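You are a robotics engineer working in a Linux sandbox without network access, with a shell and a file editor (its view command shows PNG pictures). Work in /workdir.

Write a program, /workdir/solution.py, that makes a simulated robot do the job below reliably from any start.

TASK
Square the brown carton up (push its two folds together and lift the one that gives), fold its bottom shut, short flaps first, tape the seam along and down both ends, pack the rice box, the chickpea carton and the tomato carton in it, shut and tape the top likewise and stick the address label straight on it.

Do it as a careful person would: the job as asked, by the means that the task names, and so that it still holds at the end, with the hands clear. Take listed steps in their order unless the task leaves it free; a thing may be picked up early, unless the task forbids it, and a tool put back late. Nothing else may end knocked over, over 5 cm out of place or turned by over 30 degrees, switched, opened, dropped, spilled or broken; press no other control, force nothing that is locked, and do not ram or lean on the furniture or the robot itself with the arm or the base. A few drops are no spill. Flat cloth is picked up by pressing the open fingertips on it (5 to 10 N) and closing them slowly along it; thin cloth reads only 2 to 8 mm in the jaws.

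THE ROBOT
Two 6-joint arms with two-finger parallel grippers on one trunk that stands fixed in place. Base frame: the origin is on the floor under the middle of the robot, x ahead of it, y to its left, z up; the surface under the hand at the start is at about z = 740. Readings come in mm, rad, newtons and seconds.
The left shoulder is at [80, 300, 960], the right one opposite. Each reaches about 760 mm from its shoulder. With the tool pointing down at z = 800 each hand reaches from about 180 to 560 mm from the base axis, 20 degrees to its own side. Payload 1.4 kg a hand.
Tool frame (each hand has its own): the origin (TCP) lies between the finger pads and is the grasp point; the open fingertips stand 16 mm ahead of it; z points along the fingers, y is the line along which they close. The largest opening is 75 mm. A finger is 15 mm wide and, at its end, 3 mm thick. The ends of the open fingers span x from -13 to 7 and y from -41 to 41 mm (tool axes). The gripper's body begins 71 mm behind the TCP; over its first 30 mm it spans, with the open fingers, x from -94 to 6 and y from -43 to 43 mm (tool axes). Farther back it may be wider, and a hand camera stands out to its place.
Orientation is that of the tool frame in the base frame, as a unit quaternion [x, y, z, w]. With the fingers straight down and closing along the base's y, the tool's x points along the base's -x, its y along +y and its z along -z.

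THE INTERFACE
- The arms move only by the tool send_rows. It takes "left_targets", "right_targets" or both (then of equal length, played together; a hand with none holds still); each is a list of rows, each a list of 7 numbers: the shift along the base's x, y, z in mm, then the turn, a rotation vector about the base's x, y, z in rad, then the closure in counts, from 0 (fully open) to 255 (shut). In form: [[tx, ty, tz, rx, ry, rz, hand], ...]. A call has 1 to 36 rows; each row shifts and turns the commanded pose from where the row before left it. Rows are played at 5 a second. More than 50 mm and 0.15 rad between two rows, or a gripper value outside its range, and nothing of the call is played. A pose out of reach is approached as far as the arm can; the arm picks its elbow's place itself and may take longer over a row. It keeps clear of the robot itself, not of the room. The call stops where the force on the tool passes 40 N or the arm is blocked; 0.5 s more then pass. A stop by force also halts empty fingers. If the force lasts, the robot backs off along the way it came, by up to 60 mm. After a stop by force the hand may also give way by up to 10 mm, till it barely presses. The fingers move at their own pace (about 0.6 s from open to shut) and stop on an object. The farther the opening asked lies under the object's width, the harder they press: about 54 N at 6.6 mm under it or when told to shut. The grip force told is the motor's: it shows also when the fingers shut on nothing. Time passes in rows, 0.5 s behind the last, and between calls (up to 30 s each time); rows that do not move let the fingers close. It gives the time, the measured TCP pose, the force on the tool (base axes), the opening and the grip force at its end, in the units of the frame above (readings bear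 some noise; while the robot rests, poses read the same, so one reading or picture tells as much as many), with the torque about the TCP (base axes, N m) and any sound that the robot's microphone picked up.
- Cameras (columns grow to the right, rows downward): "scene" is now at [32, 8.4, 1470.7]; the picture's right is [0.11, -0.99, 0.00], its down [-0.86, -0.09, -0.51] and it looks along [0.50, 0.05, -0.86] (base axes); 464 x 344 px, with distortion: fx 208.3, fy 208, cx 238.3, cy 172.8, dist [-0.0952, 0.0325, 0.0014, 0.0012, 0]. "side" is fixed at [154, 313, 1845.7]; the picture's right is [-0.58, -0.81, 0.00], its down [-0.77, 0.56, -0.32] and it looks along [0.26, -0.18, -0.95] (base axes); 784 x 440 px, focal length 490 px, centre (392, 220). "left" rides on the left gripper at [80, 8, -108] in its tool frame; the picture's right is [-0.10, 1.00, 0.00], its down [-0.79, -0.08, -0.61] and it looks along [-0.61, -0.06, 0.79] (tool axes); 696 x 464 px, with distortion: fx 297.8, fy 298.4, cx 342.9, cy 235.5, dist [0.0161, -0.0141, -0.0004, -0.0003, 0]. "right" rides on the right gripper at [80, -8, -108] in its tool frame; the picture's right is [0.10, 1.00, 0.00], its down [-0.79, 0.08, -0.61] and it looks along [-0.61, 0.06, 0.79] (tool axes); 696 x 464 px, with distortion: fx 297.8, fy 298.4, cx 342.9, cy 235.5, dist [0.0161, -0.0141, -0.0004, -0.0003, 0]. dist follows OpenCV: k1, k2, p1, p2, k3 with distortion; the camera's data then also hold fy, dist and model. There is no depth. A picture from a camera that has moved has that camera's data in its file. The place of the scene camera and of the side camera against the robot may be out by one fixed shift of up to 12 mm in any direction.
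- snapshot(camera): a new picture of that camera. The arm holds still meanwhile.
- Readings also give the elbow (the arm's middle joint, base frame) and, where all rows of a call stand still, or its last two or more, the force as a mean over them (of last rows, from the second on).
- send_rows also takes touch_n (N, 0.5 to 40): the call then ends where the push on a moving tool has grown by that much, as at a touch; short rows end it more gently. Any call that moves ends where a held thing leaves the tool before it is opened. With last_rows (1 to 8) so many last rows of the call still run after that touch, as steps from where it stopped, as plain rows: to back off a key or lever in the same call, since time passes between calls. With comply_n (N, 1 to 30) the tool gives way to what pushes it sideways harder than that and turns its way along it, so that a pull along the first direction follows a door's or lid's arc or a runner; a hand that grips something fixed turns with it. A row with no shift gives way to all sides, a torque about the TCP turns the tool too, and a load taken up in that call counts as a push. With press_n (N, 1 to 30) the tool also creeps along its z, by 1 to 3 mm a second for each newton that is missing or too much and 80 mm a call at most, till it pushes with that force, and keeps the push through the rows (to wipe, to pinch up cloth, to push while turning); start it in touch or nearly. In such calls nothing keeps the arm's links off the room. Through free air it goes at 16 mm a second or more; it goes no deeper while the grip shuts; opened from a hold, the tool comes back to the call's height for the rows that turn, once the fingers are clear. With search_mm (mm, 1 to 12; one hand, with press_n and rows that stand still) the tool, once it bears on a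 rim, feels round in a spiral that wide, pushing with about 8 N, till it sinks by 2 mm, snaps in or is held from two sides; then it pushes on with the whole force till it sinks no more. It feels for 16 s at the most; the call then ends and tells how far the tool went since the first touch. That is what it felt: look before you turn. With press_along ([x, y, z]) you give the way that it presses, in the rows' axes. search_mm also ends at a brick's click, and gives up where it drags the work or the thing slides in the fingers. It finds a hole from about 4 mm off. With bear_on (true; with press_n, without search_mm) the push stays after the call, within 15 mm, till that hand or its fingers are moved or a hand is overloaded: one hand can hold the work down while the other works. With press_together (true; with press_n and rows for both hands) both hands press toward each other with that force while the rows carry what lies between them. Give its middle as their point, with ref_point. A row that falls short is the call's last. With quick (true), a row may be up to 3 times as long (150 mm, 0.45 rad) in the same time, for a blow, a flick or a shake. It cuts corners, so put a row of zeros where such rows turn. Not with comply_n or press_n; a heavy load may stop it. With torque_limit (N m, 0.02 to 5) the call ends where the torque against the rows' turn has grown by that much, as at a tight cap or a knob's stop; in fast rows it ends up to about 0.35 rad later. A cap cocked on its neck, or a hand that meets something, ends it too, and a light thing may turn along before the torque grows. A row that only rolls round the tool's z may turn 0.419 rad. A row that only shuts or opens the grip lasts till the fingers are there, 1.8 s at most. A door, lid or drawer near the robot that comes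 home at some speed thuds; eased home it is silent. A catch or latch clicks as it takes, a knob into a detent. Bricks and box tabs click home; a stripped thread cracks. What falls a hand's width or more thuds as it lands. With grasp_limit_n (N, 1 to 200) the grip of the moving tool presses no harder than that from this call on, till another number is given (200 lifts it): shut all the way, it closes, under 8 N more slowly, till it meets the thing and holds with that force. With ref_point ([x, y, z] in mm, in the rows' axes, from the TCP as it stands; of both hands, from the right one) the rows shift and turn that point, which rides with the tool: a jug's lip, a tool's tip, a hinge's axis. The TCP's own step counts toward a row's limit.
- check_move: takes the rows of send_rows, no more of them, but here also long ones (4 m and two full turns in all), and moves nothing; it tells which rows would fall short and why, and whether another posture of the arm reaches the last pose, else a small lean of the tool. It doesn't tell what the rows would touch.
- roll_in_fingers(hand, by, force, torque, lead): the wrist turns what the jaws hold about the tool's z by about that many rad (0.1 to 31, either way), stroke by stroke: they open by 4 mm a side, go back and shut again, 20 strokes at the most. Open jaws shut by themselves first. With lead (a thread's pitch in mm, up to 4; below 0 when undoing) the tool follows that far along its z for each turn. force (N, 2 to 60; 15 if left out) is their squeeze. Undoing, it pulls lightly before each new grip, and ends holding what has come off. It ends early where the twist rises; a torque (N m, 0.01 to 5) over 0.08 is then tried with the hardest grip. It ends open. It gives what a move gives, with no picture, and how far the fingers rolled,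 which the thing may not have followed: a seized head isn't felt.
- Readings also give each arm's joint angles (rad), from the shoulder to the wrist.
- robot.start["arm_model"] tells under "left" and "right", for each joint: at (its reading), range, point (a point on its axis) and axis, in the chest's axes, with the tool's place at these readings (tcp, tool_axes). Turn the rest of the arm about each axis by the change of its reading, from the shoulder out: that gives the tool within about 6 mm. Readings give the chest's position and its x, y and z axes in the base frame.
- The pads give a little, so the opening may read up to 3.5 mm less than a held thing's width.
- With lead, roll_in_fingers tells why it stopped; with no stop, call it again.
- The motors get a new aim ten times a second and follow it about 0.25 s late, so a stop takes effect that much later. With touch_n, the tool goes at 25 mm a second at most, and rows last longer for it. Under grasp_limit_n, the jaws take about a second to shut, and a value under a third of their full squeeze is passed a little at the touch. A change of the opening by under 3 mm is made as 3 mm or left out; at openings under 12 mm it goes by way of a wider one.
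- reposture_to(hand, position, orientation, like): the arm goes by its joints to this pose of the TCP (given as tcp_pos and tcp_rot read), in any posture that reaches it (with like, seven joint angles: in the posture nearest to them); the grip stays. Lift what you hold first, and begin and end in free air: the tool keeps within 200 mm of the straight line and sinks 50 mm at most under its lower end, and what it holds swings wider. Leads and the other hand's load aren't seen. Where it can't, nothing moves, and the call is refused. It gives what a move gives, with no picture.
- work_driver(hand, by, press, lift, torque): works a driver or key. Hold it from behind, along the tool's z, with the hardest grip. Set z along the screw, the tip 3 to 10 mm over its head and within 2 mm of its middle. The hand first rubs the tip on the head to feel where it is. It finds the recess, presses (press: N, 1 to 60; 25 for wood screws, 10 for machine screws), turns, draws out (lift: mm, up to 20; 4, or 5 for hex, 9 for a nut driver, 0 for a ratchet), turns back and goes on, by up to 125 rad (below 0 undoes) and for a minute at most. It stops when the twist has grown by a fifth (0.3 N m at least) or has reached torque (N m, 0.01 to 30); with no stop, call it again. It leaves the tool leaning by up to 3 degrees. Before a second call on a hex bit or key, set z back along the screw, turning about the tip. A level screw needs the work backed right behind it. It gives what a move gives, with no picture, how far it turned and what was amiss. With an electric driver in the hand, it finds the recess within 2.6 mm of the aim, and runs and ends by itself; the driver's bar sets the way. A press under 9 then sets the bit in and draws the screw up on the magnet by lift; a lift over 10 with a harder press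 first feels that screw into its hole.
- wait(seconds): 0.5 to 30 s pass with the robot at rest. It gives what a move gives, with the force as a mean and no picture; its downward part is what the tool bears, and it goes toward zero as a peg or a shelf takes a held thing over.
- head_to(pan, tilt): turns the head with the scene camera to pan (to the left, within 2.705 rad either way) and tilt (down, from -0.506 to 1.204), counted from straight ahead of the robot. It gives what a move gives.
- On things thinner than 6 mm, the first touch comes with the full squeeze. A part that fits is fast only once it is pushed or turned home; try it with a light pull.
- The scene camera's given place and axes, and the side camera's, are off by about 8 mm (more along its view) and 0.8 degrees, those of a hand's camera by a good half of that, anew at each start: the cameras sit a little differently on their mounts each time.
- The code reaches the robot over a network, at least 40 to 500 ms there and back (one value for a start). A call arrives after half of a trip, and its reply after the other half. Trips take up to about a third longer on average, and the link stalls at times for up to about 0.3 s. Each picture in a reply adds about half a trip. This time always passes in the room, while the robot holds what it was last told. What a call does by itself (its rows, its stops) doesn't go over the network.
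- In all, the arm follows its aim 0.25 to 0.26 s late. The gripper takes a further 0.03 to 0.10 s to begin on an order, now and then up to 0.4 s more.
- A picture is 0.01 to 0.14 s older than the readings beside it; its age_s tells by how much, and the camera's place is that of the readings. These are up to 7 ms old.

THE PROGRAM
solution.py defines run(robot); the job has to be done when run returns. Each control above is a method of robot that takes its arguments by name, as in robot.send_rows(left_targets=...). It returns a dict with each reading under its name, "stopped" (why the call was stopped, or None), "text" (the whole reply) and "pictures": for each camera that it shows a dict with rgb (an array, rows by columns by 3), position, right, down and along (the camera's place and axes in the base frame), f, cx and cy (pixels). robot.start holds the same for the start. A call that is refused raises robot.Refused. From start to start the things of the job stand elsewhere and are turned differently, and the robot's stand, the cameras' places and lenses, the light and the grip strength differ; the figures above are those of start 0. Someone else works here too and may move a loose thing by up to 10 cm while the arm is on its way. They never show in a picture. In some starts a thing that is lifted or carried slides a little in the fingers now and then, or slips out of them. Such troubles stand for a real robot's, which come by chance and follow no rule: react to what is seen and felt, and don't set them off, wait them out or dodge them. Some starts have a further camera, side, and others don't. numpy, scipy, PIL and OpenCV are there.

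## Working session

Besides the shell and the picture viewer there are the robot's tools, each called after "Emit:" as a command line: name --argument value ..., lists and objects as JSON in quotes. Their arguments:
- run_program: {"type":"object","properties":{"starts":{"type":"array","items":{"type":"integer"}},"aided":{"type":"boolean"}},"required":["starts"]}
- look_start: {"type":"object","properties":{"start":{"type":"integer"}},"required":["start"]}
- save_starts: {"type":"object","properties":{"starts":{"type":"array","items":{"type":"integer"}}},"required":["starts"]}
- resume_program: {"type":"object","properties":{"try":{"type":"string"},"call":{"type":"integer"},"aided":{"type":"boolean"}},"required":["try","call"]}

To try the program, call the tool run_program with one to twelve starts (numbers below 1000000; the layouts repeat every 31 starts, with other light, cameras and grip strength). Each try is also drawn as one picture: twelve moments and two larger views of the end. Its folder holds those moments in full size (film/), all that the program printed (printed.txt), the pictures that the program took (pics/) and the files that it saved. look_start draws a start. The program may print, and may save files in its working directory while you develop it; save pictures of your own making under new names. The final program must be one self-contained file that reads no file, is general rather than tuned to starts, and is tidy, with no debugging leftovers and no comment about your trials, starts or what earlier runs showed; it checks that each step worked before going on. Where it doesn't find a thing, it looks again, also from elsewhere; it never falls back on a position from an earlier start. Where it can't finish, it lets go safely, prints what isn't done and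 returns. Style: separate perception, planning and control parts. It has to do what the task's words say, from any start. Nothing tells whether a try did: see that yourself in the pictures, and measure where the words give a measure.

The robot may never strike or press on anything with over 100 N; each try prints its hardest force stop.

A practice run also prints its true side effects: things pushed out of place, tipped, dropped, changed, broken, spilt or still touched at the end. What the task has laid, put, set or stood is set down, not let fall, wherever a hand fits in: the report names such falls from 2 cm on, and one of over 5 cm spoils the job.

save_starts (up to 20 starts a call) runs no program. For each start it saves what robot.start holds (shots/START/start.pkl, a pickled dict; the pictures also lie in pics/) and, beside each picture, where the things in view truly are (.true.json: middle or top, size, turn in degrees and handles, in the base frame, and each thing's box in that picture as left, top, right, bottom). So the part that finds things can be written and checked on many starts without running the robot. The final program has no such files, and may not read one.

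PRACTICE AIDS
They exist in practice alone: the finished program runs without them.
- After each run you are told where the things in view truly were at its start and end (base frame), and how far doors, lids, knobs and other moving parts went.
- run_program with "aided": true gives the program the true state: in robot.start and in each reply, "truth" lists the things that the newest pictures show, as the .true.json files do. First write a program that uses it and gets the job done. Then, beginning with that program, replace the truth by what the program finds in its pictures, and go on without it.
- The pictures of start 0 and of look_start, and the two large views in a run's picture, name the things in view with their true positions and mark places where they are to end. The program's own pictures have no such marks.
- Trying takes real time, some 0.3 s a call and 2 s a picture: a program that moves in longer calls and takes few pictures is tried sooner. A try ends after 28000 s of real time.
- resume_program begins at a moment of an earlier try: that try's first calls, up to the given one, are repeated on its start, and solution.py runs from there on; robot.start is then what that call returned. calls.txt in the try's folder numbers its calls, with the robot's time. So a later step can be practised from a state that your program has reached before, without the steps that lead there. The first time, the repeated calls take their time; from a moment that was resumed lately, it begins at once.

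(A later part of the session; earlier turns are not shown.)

```bash
cd /workdir && cat src/30_job.py | head -420
```

```text
# ---------------------------------------------------------------- control: the steps of the job

class Job:
    """Each step looks first at what is there, so that it can be tried again."""

    def __init__(self, robot):
        self.room = Room()
        self.hands = Hands(robot, self.room)
        self.eyes = Eyes(self.hands, self.room)
        self.holding = {}  # hand: the thing's name, the grasp and where the thing was taken
        self.packing = {}  # the grasp and the pitch of each item that has been on its way into the carton
        self.gun_home = self.workplace = self.turning = None

    def steps(self):
        return [("find the things", self.survey),
                ("make room", self.make_room),
                ("square the carton", self.square),
                ("stand it bottom up", self.stand),
                ("fold the short bottom flaps", self.fold_short),
                ("fold the long bottom flaps", self.fold_long),
                ("tape the bottom", self.tape),
                ("turn the carton over", self.turn_over),
                ("spread the short top flaps", self.spread),
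                *[("pack the " + name, lambda name=name: self.pack(name)) for name in ITEMS],
                ("shut the top", self.shut_top),
                ("tape the top", self.tape),
                ("stick the label on", self.label)]

    def persist(self, step, tries=3):
        for left in reversed(range(tries)):
            try:
                return step()
            except (Failure, self.hands.robot.Refused) as failure:
                print('!!!', repr(failure))  # DEV
                if not left:
                    raise
                self.let_go()

    def let_go(self):
        """Puts back what the hands hold, takes them away, and looks for what fell from them."""
        H = self.hands
        for hand in HANDS:
            p, R = H.pose(hand)
            if np.linalg.norm(p - REST[hand][0]) > 30:
                H.go(hand, (p - R[:, 2] * 20 + EZ * 35, R), speed=80)
                H.settle(hand)
        for hand in HANDS:
            if len(H.held[hand]):
                with contextlib.suppress(Dropped):
                    self.put(hand, self.holding[hand][2])
        self.rest(*HANDS)
        while self.holding:
            name, _, self.room.poses[name] = self.holding.popitem()[1]
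            with contextlib.suppress(Failure):
                self.eyes.find(name)

    def rest(self, *hands):
        for hand in hands:
            if np.linalg.norm(self.hands.pose(hand)[0] - REST[hand][0]) > 30:
                self.hands.settle(hand)
                self.hands.move(hand, REST[hand])

    def survey(self):
        for hand in HANDS:
            if hand not in self.eyes.mounts:
                self.eyes.check_hand(hand)
        self.rest(*HANDS)
        self.eyes.survey()

    # ---- things in one hand

    def reach_for(self, name, planner):
        """Brings the hand over a thing, looking twice on the way. Gives the plan and the tool's pose for the grasp."""
        H, hand = self.hands, HAND_FOR[name]
        H.set_opening(hand, 60 if name == GUN else 75)
        for _ in range(3):
            plan = planner().checked()
            H.move(hand, raised(compose(self.room.poses[name], plan.grasp), 75))
            seen = self.eyes.close_up(hand, name)
            if seen is not None:
                H.go(hand, raised(compose(seen, plan.grasp), 48), speed=120, rest=1)
                H.settle(hand)
                seen = self.eyes.close_up(hand, name)
            if seen is not None:
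                return plan, compose(seen, plan.grasp)
            self.rest(hand)
            self.eyes.find(name)
        raise Failure("the %s is not under the hand" % name)

    def pick(self, name, planner):
        """Takes a thing by the grasp of a plan, which is made anew if the thing is not where it was. Gives the plan."""
        H, room, hand = self.hands, self.room, HAND_FOR[name]
        plan, tool = self.reach_for(name, planner)
        reached = H.go(hand, raised(tool, 35), tool, speed=80, rest=1)
        width = H.grip(hand, 0, rest=4, grasp_limit_n=200 if name == GUN else 20) if reached else 0
        if name in ITEMS and abs(width + 1 - room.sizes[name][2]) < 5:
            room.lay_on_side(name)
        elif abs(width + 1 - 2 * room.parts(name)[0].half[1]) < 7:
            if name == GUN and self.gun_home is None:
                self.gun_home = room.poses[GUN]
            self.holding[hand] = name, plan.grasp, room.poses.pop(name)
            p, R = inverse(plan.grasp)
            H.load(hand, room.spheres(name, (p, R)), [(EZ * GUN_WEIGHT, p + R @ GUN_MASS_CENTRE) if name == GUN else (EZ * 2.5, p)])
            H.go(hand, raised(tool, 70), speed=120)
            return plan
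        H.grip(hand, 75)
        H.go(hand, raised(tool, 75))
        raise Failure("the %s is not in the fingers as it should be" % name)

    def set_down(self, hand, tool, opening):
        """Lowers what the hand holds till it rests, and opens."""
        H = self.hands
        H.go(hand, raised(tool, 12), speed=120, rest=1)
        H.settle(hand)
        H.go(hand, raised(tool, -22), touch_n=4)
        print('   rests', H.pose(hand)[0][2] - tool[0][2])  # DEV
        H.load(hand)
        H.set_opening(hand, opening)
        H.go(hand, H.pose(hand), rest=3)
        del self.holding[hand]

    def put(self, hand, place):
        H, (name, grasp, _) = self.hands, self.holding[hand]
        tool = compose(place, grasp)
        H.move(hand, raised(tool, 65))
        self.set_down(hand, tool, 60 if name == GUN else 75)
        self.room.poses[name] = place
        H.go(hand, raised(tool, 75), speed=150)
        H.settle(hand)

    def relocate(self, name, planner):
        self.put(HAND_FOR[name], self.pick(name, planner).place)
        self.rest(HAND_FOR[name])
        self.eyes.find(name)

    def clear_away(self, name, keep_clear):
        room = self.room
        if clearance(keep_clear, [part.moved(room.poses[name]) for part in room.parts(name)]) < 12:
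            self.relocate(name, lambda: parking(room, name, keep_clear, for_now=True))

    def make_room(self):
        room = self.room
        self.workplace = fittest((Workplace(room, *place) for place in Workplace.PLACES), 0.5).checked()
        print('   workplace', np.append(self.workplace.flat.centre[:2], self.workplace.flat.psi))  # DEV
        keep_clear = self.workplace.keep_clear
        self.clear_away(CHICKPEA, keep_clear)
        self.clear_away(RICE, keep_clear)
        try:
            for_gun = parking(room, GUN, keep_clear).place
        except Failure:
            for_gun = parking(room.imagined(room.carton, TOMATO), GUN, keep_clear, for_now=True).place
        self.clear_away(TOMATO, np.vstack([keep_clear, room.spheres(GUN, for_gun) + vec(0, 0, 0, 20)]))
        self.clear_away(GUN, keep_clear)

    def ready(self, name):
        """Looks for a thing and, if it cannot be taken there as it is needed, lays it where it can."""
        room = self.room
        self.eyes.find(name)
        if max(grasp_fitness(room, name, room.poses[name], grasp) for grasp in working_grasps(room, name)) < 0.15:
            self.relocate(name, lambda: parking(room, name, Workplace.ZONE))

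    def return_gun(self):
        room = self.room
        if self.gun_home is None:
            return
        for shift in range(0, 200, 20):
            place = room.carton.but(xy=room.carton.centre + EY * shift, psi=90 if shift else room.carton.psi)
            if clearance(room.spheres(GUN, self.gun_home), place.parts()) > 35:
                break
        self.bring(place)
        self.rest(*HANDS)
        self.eyes.find(GUN)
        self.relocate(GUN, lambda: Moving(room, GUN, self.gun_home))
        if np.linalg.norm(room.poses[GUN][0] - self.gun_home[0]) > 30:
            raise Failure("the tape gun is not back in its place")

    # ---- the carton

    def confirm(self, *states):
        """Finds the carton, with the arms out of the way if need be; it has to be in the first of these states."""
        if self.eyes.find_carton(*states) != 0:
            self.rest(*HANDS)
            found = self.eyes.find_carton(*states)
            if found != 0:
                raise Failure("the carton is not to be seen" if found is None else "the carton has not followed")

    def approach(self, planner):
        """Takes the hands to where a plan for the carton begins; plans anew if the carton is not where it was."""
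        H = self.hands
        for tried in range(3):
            plan = planner().checked()
            for hand in HANDS:
                H.set_opening(hand, plan.opening)
                H.move(hand, plan.paths[hand][0])
            if tried == 2 or not self.eyes.carton_moved():
                return plan
            self.rest(*HANDS)
            self.confirm()

    def touch_down(self, hand, pose):
        """Brings a fingertip down on what lies at that pose; gives how much higher its readings are there."""
        H = self.hands
        H.go(hand, raised(pose, 20), speed=120, rest=1)
        H.settle(hand)
        H.go(hand, raised(pose, -22), touch_n=4)
        return H.pose(hand)[0][2] - pose[0][2]

    def drag(self, goal):
        H = self.hands
        paths = self.approach(lambda: Dragging(self.room, goal)).paths
        level = {h: self.touch_down(h, paths[h][1]) for h in HANDS}
        print('   level', level)  # DEV
        H.play({h: [pressed(raised(pose, level[h]), 6) for pose in paths[h][1:-1]] for h in HANDS}, speed=60, rest=1)
        H.play({h: paths[h][-1:] for h in HANDS}, speed=120)
        H.settle(*HANDS)
        self.confirm(between(self.room.carton, goal, 0.8))

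    def square(self):
        H, room = self.hands, self.room
        if not room.carton.flat:
            return
        self.confirm()
        for _ in range(3):
            if room.carton.distance(self.workplace.flat) > 25:
                self.drag(self.workplace.flat)
        plan = self.approach(lambda: Squaring(room))
        left = plan.carton.left
        H.set_opening("right", 4)
        level = self.touch_down("left", plan.outside("left"))
        H.bear("left", raised(plan.outside("left"), level), 3)
        level = self.touch_down("right", plan.outside("right"))
        H.go("right", raised(plan.outside("right"), level + 2.5))
        H.shift("right", left * (2 * plan.OUTSIDE + 30), touch_n=4)
        drift = {h: H.tip(h) - plan.fold(h, 0) - left * SIDE[h] * 3 for h in HANDS}
        print('   drift', drift, level, 'span', np.linalg.norm(H.tip('left') - H.tip('right')))  # DEV

        def squeeze(*steps, **options):
            H.play({h: [plan.squeezing(h, drift[h], *step) for step in steps] for h in HANDS}, **options)
            print('   span %.1f of %.1f' % (np.linalg.norm(H.tip("left") - H.tip("right")), plan.span(steps[-1][0])))  # DEV
            if steps[-1][0] < 30 and np.linalg.norm(H.tip("left") - H.tip("right")) < plan.span(steps[-1][0]) - 18:
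                raise Failure("a fingertip slipped over its fold")

        for steps in (((0, 0), (0, 5)), ((2, 8), (6, 11)), ((12, 15), (18, 19))):
            squeeze(*steps, speed=15, rest=1)
        squeeze((20, 6), (30, 5), (45, 5), speed=70)
        squeeze((60, 4), (75, 4), (90, 4), speed=70)
        H.go("right", plan.bending(drift["right"], 90, 7), speed=30)
        p, R = H.pose("left")
        H.go("left", (p + EZ * 8, R), (p + left * 40 + EZ * 60, R), speed=120)
        opened = room.carton = plan.carton.but(flat=False, xy=plan.carton.centre + left * (drift["left"] @ left))
        self.rest("left")
        H.go("right", *[plan.bending(drift["right"], *step) for step in ((100, 7), (110, 6), (120, 5), (plan.BEYOND, 4))],
             speed=60, rest=2)
        H.go("right", *[plan.bending(drift["right"], *step) for step in ((120, 4), (110, 4), (100, 3), (97, 0, 15))], speed=60)
        H.shift("right", EZ * 30 - left * 60, speed=100)
        H.settle("right")
        self.confirm(opened, plan.carton)

    def transfer(self, planner):
        """Clamps the carton between the hands and takes it to the plan's goal."""
        H, plan = self.hands, self.approach(planner)
        start, end = plan.ends
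        H.play(plan.paths, speed=60)
        H.carry([start] * 8 + [raised(start, 7)] + plan.way + [raised(end, k) for k in (4, 0, -2, -4)], plan.force)
        H.play({h: [plan.at(h, raised(end, -4), 6), plan.at(h, end, plan.OUTSIDE + 12)] for h in HANDS}, speed=40)
        H.settle(*HANDS)
        self.confirm(plan.goal, *[self.room.carton] * (plan.goal.tip != self.room.carton.tip))

    def bring(self, goal, within=22.0):
        for _ in range(2):
            if self.room.carton.distance(goal) > within:
                self.transfer(lambda: Carrying(self.room, goal))

    def bring_for(self, planner, places, enough):
        """Leaves the carton where it is if a plan fits there, or else brings it to the first place where one does."""
        room = self.room
        cartons = [room.carton] + [room.carton.but(xy=xy, psi=psi) for xy, psi in places if xy[0] > room.edge + 65]
        self.bring(fittest((planner(room.imagined(carton)) for carton in cartons), enough).carton)

    def stand(self):
        room, place = self.room, self.workplace
        if room.carton.tip == 0:
            keep_clear = np.vstack([place.ZONE, Standing(room.imagined(room.carton, GUN, *ITEMS), place.standing).spheres()])
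            for name in (*ITEMS, GUN):
                self.clear_away(name, keep_clear)
            self.transfer(lambda: Standing(room, place.standing))

    def turn_over(self):
        room = self.room
        if room.carton.tip == 90:
            self.turning = fittest((Turning(room, xy) for xy in Turning.PLACES), 0.55).checked()
            self.bring(self.turning.first, 30)
            self.transfer(lambda: Carrying(room, self.turning.side))
        if room.carton.tip == 180:
            self.transfer(lambda: Carrying(room, self.turning.upright))

    # ---- flaps

    def arrived(self, hand, pose, what):
        if self.hands.pose(hand)[0][2] > pose[0][2] + 20:
            raise Failure("a %s flap did not go down" % what)

    def borne(self, hand):
        if self.hands.pose(hand)[0][2] < self.hands.aim[hand][0][2] + 6:
            raise Failure("a long flap is not under the %s hand" % hand)

    def fold_short(self):
        H, room = self.hands, self.room
        paths = self.approach(lambda: Creasing(room, np.linspace(-22, 174, 12))).paths
        H.play(paths, speed=80, rest=2)
        for hand in HANDS:
            self.arrived(hand, paths[hand][-1], "short")
        H.play({h: paths[h][-2:3:-2] + [raised(paths[h][2], 50)] for h in HANDS}, speed=120)
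        H.settle(*HANDS)
        self.confirm(room.carton.but(short=Carton.CREASED))

    def fold_long(self):
        H = self.hands
        self.bring_for(lambda room: Folding(room, -65), [((x, 0), 90) for x in (435, 415, 455, 470)], 0.35)
        plan = self.approach(lambda: Folding(self.room, -65))
        H.play({"left": [plan.paths["left"][1], plan.backstop()[-1]], "right": plan.paths["right"]}, speed=90)
        H.play({"left": plan.backstop(), "right": plan.arcs["right"]}, speed=70)
        H.bear("right", plan.arcs["right"][-1], 13)
        self.eyes.peek()  # DEV
        H.go("left", plan.paths["left"][1], speed=90)
        H.play({"left": plan.arcs["left"], "right": plan.against("left", H.goal["right"], 13)}, speed=70, rest=1)
        self.eyes.peek()  # DEV
        self.leave_flaps(plan)

    def leave_flaps(self, plan):
        H, c = self.hands, self.room.carton
        for hand in HANDS:
            self.arrived(hand, plan.arcs[hand][-1], "long")
            self.borne(hand)
        H.play({h: [plan.arcs[h][-1], raised(plan.arcs[h][-1], 75)] for h in HANDS}, speed=120)
        H.settle(*HANDS)
        self.rest(*HANDS)
        self.confirm(c.but(long=(Carton.FOLDED,) * 2), c.but(long=(Carton.FOLDED, 0.0)))

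    def spread(self):
        H, room = self.hands, self.room
        self.bring(room.carton.but(xy=(max(450, room.edge + 70), 0), psi=90))
        paths = self.approach(lambda: Spreading(room)).paths
        H.play(paths, speed=90, rest=1)
        H.play({h: [raised(paths[h][-2], 20), raised(paths[h][-3], 70)] for h in HANDS}, speed=120)
        H.settle(*HANDS)
        before, room.carton = room.carton, room.carton.but(short=Carton.SPREAD)
        self.rest(*HANDS)
        self.confirm(room.carton, before)

    def shut_top(self):
        """The items leave room to crease the left short flap only; the right one is held till a long flap covers it."""
        H, room = self.hands, self.room
        paths = self.approach(lambda: Creasing(room, np.linspace(-65, 85, 9), 28)).paths
        c = room.carton
        hold, deep = short_flap_path("right", c, [97], 28)[0], short_flap_path("left", c, np.linspace(100, 172, 6))
        plan = Folding(room, -25, hold).checked()
        H.play(paths, speed=90)
        H.go("right", hold, speed=50)
        H.bear("right", hold, 15)
        self.arrived("right", hold, "short")
        self.eyes.peek()  # DEV
        H.go("left", *deep, speed=70, rest=2)
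        H.go("left", *deep[::-1], raised(short_flap_path("left", c, [60])[0], 70), speed=120)
        H.settle("left")
        room.carton = c.but(short=Carton.CREASED)
        H.move("left", plan.paths["left"][0])
        H.go("left", plan.paths["left"][1], speed=70)
        H.play({"left": plan.arcs["left"][:4], "right": plan.against("left", H.goal["right"], 15)[:4]}, speed=70)
        self.eyes.peek()  # DEV
        H.go("right", hold, (hold[0] - hold[1][:, 2] * 140, hold[1]), speed=140)
        H.settle("right")
        H.go("left", *plan.arcs["left"][4:], speed=70)
        H.bear("left", plan.arcs["left"][-1], 13)
        self.eyes.peek()  # DEV
        H.move("right", plan.paths["right"][0])
        H.go("right", plan.paths["right"][1], speed=90)
        H.play({"left": plan.against("right", H.goal["left"], 13), "right": plan.arcs["right"]}, speed=70, rest=1)
        self.eyes.peek()  # DEV
        self.leave_flaps(plan)

    # ---- packing

    def pack(self, name):
        H, room, hand = self.hands, self.room, HAND_FOR[name]
        if name in self.packing and self.packed(name):
            return
        self.ready(name)
        self.confirm()
        self.packing[name] = self.pick(name, lambda: Packing(room, name)).choice
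        way = Packing.way(room, name, *self.packing[name])
        H.move(hand, way[0])
        if self.eyes.carton_moved():
            raise Failure("the carton is no longer where it was")
        H.go(hand, *way[1:-1], speed=110)
        self.set_down(hand, way[-1], H.opening(hand) + 8)
        H.go(hand, *way[-2:0:-1], speed=120)
        H.settle(hand)
        if not self.packed(name):
            raise Failure("the %s is not in the carton" % name)

    def packed(self, name):
        """Looks into the carton for an item."""
        hand, c = HAND_FOR[name], self.room.carton
        self.hands.move(hand, Packing.way(self.room, name, *self.packing[name])[1])
        share = self.eyes.share(hand, COLOUR_OF[name], c.inside().corners())
        print('   share', name, round(share, 3))  # DEV
        self.rest(hand)
        if share > 0.03:
            self.room.poses.pop(name, None)
        return share > 0.03

    # ---- tape and label

    def tape(self):
        H, room = self.hands, self.room
        self.bring_for(Taping, Taping.PLACES, 0.5)
        self.rest(*HANDS)
```

```bash
cd /workdir && sed -n 420,600p src/30_job.py; cat src/20_control.py src/40_run.py
```

```text
        self.rest(*HANDS)
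        self.ready(GUN)
        self.confirm()
        self.pick(GUN, lambda: Taking(room, GUN, TAPING_GRASP))
        strip = Strip(H, self.eyes, Taping(room).checked())
        strip.begin()
        strip.first_half()
        strip.second_half()
        strip.cut()
        self.put("right", self.holding["right"][2])
        self.rest("right")
        self.eyes.find(GUN)
        self.confirm(room.carton, room.carton.untaped())
        if self.eyes.taped_share() < 0.9:
            raise Failure("the tape does not cover the seam")

    def take_label(self, plan):
        H = self.hands
        H.set_opening("left", 26)
        H.move("left", plan.taking(self.room.poses[FEEDER], 60, 30))
        label = self.eyes.close_up("left", FEEDER)
        if label is None:
            raise Failure("the label is not before the hand")
        H.go("left", plan.taking(label, 35), speed=80, rest=1)
        H.settle("left")
        label = self.eyes.close_up("left", FEEDER) or label
        for back in (0, 5, 9):
            H.go("left", plan.taking(label, back), speed=50, rest=1)
            if H.grip("left", 0, grasp_limit_n=20) < 2:
                break
            H.grip("left", 26)
        H.go("left", plan.taking(label, back, 25), speed=30)
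        H.go("left", plan.taking(label, back, 90), speed=60)
        if self.eyes.share("left", "white", FEEDER_PARTS[1].moved(label).corners()) > 0.5:
            H.grip("left", 26)
            raise Failure("the label has not come off")

    def label(self):
        H, room = self.hands, self.room
        self.confirm()
        if self.eyes.find_label() is not None:
            return
        self.eyes.find(FEEDER)
        plan = Labelling(room).checked()
        self.take_label(plan)
        H.move("left", plan.laying(100))
        H.go("left", plan.laying(70, -13), speed=60, rest=1)
        H.settle("left")
        H.picture("scene")  # DEV
        H.go("left", *[plan.laying(z, -13 * min(z / 48, 1) ** 2) for z in (60, 45, 30, 15, 6)], speed=40)
        H.picture("scene")  # DEV
        H.set_opening("right", 0)
        H.move("right", raised(plan.pressing(-35, 0), 40))
        level = self.touch_down("right", plan.pressing(-35, 0))
        H.go("right", pressed(raised(plan.pressing(-35, 0), level), 5), speed=40)
        H.grip("left", 14)
        H.go("left", plan.laying(8, 30), speed=20)
        H.go("left", plan.laying(40, 80), speed=80)
        self.rest("left")
        H.picture("scene")  # DEV
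        for spot in ((-42, 22), (-42, -22), (0, -22), (0, 22), (42, 22), (42, -22)):
            H.shift("right", EZ * 22, speed=100)
            H.go("right", raised(plan.pressing(*spot), level + 12), speed=100)
            H.go("right", raised(plan.pressing(*spot), level - 12), touch_n=4)
            H.goal["right"] = H.pose("right")
        H.shift("right", EZ * 50, speed=100)
        self.rest("right")
        self.confirm()
        if self.eyes.find_label() is None:
            raise Failure("the label is not on the carton")


class Strip:
    """Lays one strip of tape with the gun that the right hand holds."""
    RIGHT_WALL, TOP, LEFT_WALL = (7.0, 0), (0, 9.0), (-7.0, 0)  # the roller's push to the left and down

    def __init__(self, hands, eyes, plan):
        self.hands, self.eyes, self.plan = hands, eyes, plan

    def roll(self, *steps, **options):
        self.hands.go("right", *[self.plan.at(*step) for step in steps], **options)
        roller(self, self.plan)  # DEV

    def correct(self, axis, along, height):
        """Corrects the roller's readings on one axis by the place where it is known to touch."""
        self.plan.offset[axis] += (self.plan.roller(self.hands.pose("right")) - vec(along, 0, height))[axis]

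    def feel(self, axis, *steps):
        self.roll(*steps, speed=30, rest=1)
        self.correct(axis, *steps[-1][:2])

    def line_up(self):
        """Corrects the roller's readings across the seam by where it is seen."""
        plan = self.plan
        along, across, height = plan.roller(self.hands.pose("right"))
        seen = self.eyes.find_roller(plan.carton, plan.carton.point(along, across, plan.carton.rim + height))
        if seen is not None:
            plan.offset[1] += across - seen

    def begin(self):
        """Finds the roller's height on the table, holds the long flaps down and sets the roller in line with the seam."""
        H, plan = self.hands, self.plan
        along, height, nose = plan.beside
        H.move("right", plan.at(along, height + 60, nose)[:2])
        self.roll((along, height + 18, nose), speed=80, rest=1)
        H.settle("right")
        self.roll((along, height - 20, nose), touch_n=4)
        self.correct(2, along, height)
        self.line_up()
        self.roll((along, height + 30, nose), (-plan.WALL - 45, 10, nose), speed=100)
        H.set_opening("left", 75)
        H.move("left", plan.on_seam(80, 56))
        H.go("left", plan.on_seam(48, 47), *[pressed(plan.on_seam(z, tilt), force) for z, tilt, force in
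                                             ((25, 42, 4), (2, 40, 10), (0, 40, 13))], speed=50, rest=1)
        self.roll((-plan.WALL - 22, 0, nose), speed=80, rest=1)
        self.line_up()

    def lay(self, start, end, speed):
        """Rolls from one place to another, and once more and harder if the tape is not heard to run."""
        for harder in (1.0, 1.4):
            first, last = ((*step[:3], np.multiply(step[3], harder)) for step in (start, end))
            self.roll(first, last, speed=speed, rest=1)
            if "rip" in self.hands.heard():
                return
        print('   NO RIP')  # DEV

    def first_half(self):
        H, plan, r = self.hands, self.plan, ROLLER_RADIUS
        wall, tail, nose, corner = -plan.WALL, -plan.TAIL, plan.FIRST_NOSE, -Carton.END + 9
        self.roll((wall - 22, 0, nose), (wall - 22, tail, nose), speed=80, rest=1)
        self.feel(0, (wall + 6, tail, nose))
        self.feel(0, (wall, tail, nose, self.RIGHT_WALL))
        self.lay((wall, tail, nose, self.RIGHT_WALL), (wall, -12, nose, self.RIGHT_WALL), 22)
        self.feel(2, (wall, -6, nose, (4, 0)), (wall, -2, nose, (1, 0)), (wall, r + 3, nose), (corner, r + 3, nose),
                  (corner, r, nose, self.TOP))
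        self.line_up()
        self.lay((corner, r, nose, self.TOP), self.stop(0), 40)
        self.eyes.peek()  # DEV
        H.go("left", plan.on_seam(5, 40), plan.on_seam(60, 50), speed=100)
        H.settle("left")
        H.room.carton = plan.carton.taped()
        H.move("left", REST["left"])

    def stop(self, k):
        along, nose = self.plan.stops[k]
        return along, ROLLER_RADIUS, nose, self.TOP

    def second_half(self):
        H, plan, r = self.hands, self.plan, ROLLER_RADIUS
        end, wall, level = Carton.END, plan.WALL, plan.level
        self.roll(self.stop(1), speed=60, rest=1)
        for k in range(1, len(plan.stops)):
            if k > 1:
                self.lay(self.stop(k - 1), self.stop(k), 50)
            self.correct(2, *self.stop(k)[:2])
            self.line_up()
        H.set_opening("left", 0)
        H.move("left", raised(plan.hold, 35))
        H.go("left", plan.hold, pressed(plan.hold, 15), speed=50, rest=1)
        self.roll((end - 6, r, level, self.TOP), speed=30)
        self.roll((end - 4, r, level, (0, 1)), (wall + 10, r + 2, level), (wall + 12, -22, level - 6), speed=40)
        self.feel(0, (wall - 6, -22, level - 6))
        self.feel(0, (wall, -22, level - 6, self.LEFT_WALL))
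        self.lay((wall, -12, level - 4, self.LEFT_WALL), (wall, -plan.TAIL, level - 16, self.LEFT_WALL), 22)
        self.roll((wall + 10, -plan.TAIL, level - 16), speed=40)
        H.go("left", plan.hold, raised(plan.hold, 35), speed=100)
        H.settle("left")
        H.move("left", REST["left"])

    def cut(self):
        """Drawn away from the wall, the tape parts at the blade."""
        wall, tail = self.plan.WALL, self.plan.TAIL
        self.roll((wall + 20, -tail, 50), (wall + 60, 20 - tail, 35), (wall + 60, 70, 20), speed=120)
        self.hands.settle("right")


# ---------------------------------------------------------------- control

class Hands:
    """Plays paths on both arms. A waypoint is a pose, with a list of (force, tool point) if the tool is to push."""

    def __init__(self, robot, room):
        self.robot, self.room = robot, room
        self.read = robot.start
        self.aim = {h: self.pose(h) for h in HANDS}
        self.goal = dict(self.aim)
        self.closure = {h: 0 for h in HANDS}
        self.weight = {h: [] for h in HANDS}
        self.held = {h: NOTHING for h in HANDS}

    def load(self, hand, spheres=NOTHING, weight=()):
        """Tells what a hand holds: its spheres and its (force, point) in the tool frame."""
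        self.held[hand], self.weight[hand] = spheres, list(weight)

    def pose(self, hand):
        return (np.array(self.read[hand + "_tcp_pos"], float),
                Rot.from_quat(self.read[hand + "_tcp_rot"]).as_matrix())

    def tip(self, hand):
        return compose(self.pose(hand), (TIP, np.eye(3)))[0]

    def force(self, hand):
        return np.array(self.read[hand + "_ft_force"], float)

    def opening(self, hand):
        return float(self.read[hand + "_opening"])

    def heard(self):
        """The sounds of the last call."""
        return " ".join(line[6:] for line in self.read["text"].splitlines() if line.startswith("heard"))

    def set_opening(self, hand, mm):
        """The opening that the next rows of this hand ask for."""
        self.closure[hand] = int(np.clip(round(255 * (1 - mm / 75.0)), 0, 255))

    def command(self, hand, waypoint):
        return ARM[hand].pushing(*waypoint[:2], self.weight[hand] + (waypoint[2] if len(waypoint) > 2 else []))

    def rows(self, paths, speed, spin):
        """Rows for each hand; the hands pass their waypoints together."""
        rows = {h: [] for h in paths}
        at = {h: self.aim[h] for h in paths}
        for k in range(max(len(p) for p in paths.values())):
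            steps = {}
            for h, path in paths.items():
                p, R = self.command(h, path[min(k, len(path) - 1)])
                steps[h] = np.concatenate([p - at[h][0], rotvec(R @ at[h][1].T)])
                at[h] = p, R
            n = max(max(np.linalg.norm(s[:3]) / min(speed / 5, 48), np.linalg.norm(s[3:]) / min(spin / 5, 0.145))
                    for s in steps.values())
            n = max(1, int(np.ceil(n - 1e-6)))
            for h, s in steps.items():
                rows[h] += [s / n] * n
        return rows

    def send(self, rows, **options):
        """One call of the robot. True if all rows were played."""
        self.read = self.robot.send_rows(**options, **{
            h + "_targets": [[float(x) for x in row] + [self.closure[h]] for row in r] for h, r in rows.items()})
        ended = bool(self.read["stopped"]) or "out of reach" in self.read["text"]
        for h, r in rows.items():
            if ended or "press_n" in options:
                self.aim[h] = self.goal[h] = self.pose(h)
            else:
                for row in r:
                    self.aim[h] = self.aim[h][0] + row[:3], Rot.from_rotvec(row[3:]).as_matrix() @ self.aim[h][1]
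        self.trace(rows)  # DEV
        for h in HANDS:
            if len(self.held[h]) and (self.opening(h) < 12 or "left the tool" in self.read["text"]):
                self.load(h)
                raise Dropped("the %s hand lost what it held" % h)
        return not ended

    def play(self, paths, speed=200.0, spin=0.7, rest=0, **options):
        """Moves the hands through their waypoints. True if they went all the way."""
        rows = {h: r + [np.zeros(6)] * rest for h, r in self.rows(paths, speed, spin).items()}
        self.goal.update({h: path[-1][:2] for h, path in paths.items()})
        return all(self.send({h: r[first:first + 36] for h, r in rows.items()}, **options)
                   for first in range(0, len(next(iter(rows.values()))), 36))

    def carry(self, poses, force):
        """Both hands press on what is between them and take it through these poses, one to a row."""
        rows = [np.concatenate([b[0] - a[0], rotvec(b[1] @ a[1].T)]) for a, b in zip(poses, poses[1:])]
        middle = poses[0][0] - self.pose("right")[0]
        return self.send({h: rows for h in HANDS}, press_n=force, press_together=True, ref_point=middle.tolist())

    def go(self, hand, *waypoints, **options):
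        return self.play({hand: list(waypoints)}, **options)

    def shift(self, hand, d, **options):
        return self.go(hand, (self.goal[hand][0] + d, self.goal[hand][1]), **options)

    def bear(self, hand, pose, force):
        """Presses the fingertips down on what lies at about that pose, whatever its height."""
        for _ in range(2):
            self.go(hand, pressed(pose, force), speed=60, rest=1)
            pose = raised(pose, self.tip(hand)[2] - (pose[0] + pose[1] @ TIP)[2])

    def grip(self, hand, mm, rest=3, **options):
        """Opens or shuts the fingers where they are; gives the opening."""
        self.set_opening(hand, mm)
        self.send({hand: [np.zeros(6)] * (rest + 1)}, **options)
        return self.opening(hand)

    def settle(self, *hands):
        """In free air: lets the next rows make up what the tool lies off its goal."""
        for h in hands:
            self.aim[h] = self.command(h, self.pose(h))

    def trim(self, hand, normal):
        """In touch: lets the next rows make up what the tool lies off its goal, but for the way along the normal."""
        (p, R), (aim_p, aim_R), (goal_p, goal_R) = self.pose(hand), self.aim[hand], self.goal[hand]
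        off = p - goal_p
        self.aim[hand] = aim_p + off - normal * (off @ normal), R @ goal_R.T @ aim_R

    def spheres(self, hand):
        return spheres_at(hand, [self.pose(hand)], self.opening(hand), self.held[hand])[0]

    def move(self, hand, pose, *without):
        """Takes a hand to a pose on a path that is clear of the room, but for the named things."""
        other = HANDS[hand == "left"]
        opening = max(self.opening(hand), 75 * (1 - self.closure[hand] / 255))
        for _ in range(2):
            q = route(hand, ARM[hand].joints(self.pose(hand)), ARM[hand].joints(pose), opening, self.held[hand],
                      self.room.boxes(*without), self.spheres(other))
            if q is None:
                raise Failure("no free way for the %s hand" % hand)
            through = self.play({hand: thinned(list(zip(*ARM[hand].place(q[:-1]))) + [pose])}, speed=240.0)
            self.settle(hand)
            if through or np.linalg.norm(self.pose(hand)[0] - pose[0]) < 12:
                self.goal[hand] = pose
                return
        raise Failure("the %s hand was held up on its way" % hand)

    def picture(self, camera):
        reply = self.robot.snapshot(camera=camera)
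        self.seen(camera, reply)  # DEV
        return reply["pictures"][camera]


def thinned(poses):
    """Leaves out poses that are less than a row apart."""
    kept = [poses[0]]
    for pose, after in zip(poses[1:], poses[2:]):
        if np.linalg.norm(after[0] - kept[-1][0]) > 46 or np.linalg.norm(rotvec(after[1] @ kept[-1][1].T)) > 0.135:
            kept.append(pose)
    return kept + poses[1:][-1:]


def run(robot):
    job = Job(robot)
    steps = job.steps()
    for k, (_, step) in enumerate(steps):
        try:
            job.persist(step)
        except Exception as failure:
            print("Not done: %s (%s)." % ("; ".join(name for name, _ in steps[k:]), failure))
            break
    for what, step in (("clear the hands", job.let_go), ("put the tape gun back", job.return_gun)):
        try:
            job.persist(step)
        except Exception as failure:
            print("Not done: %s (%s)." % (what, failure))
```

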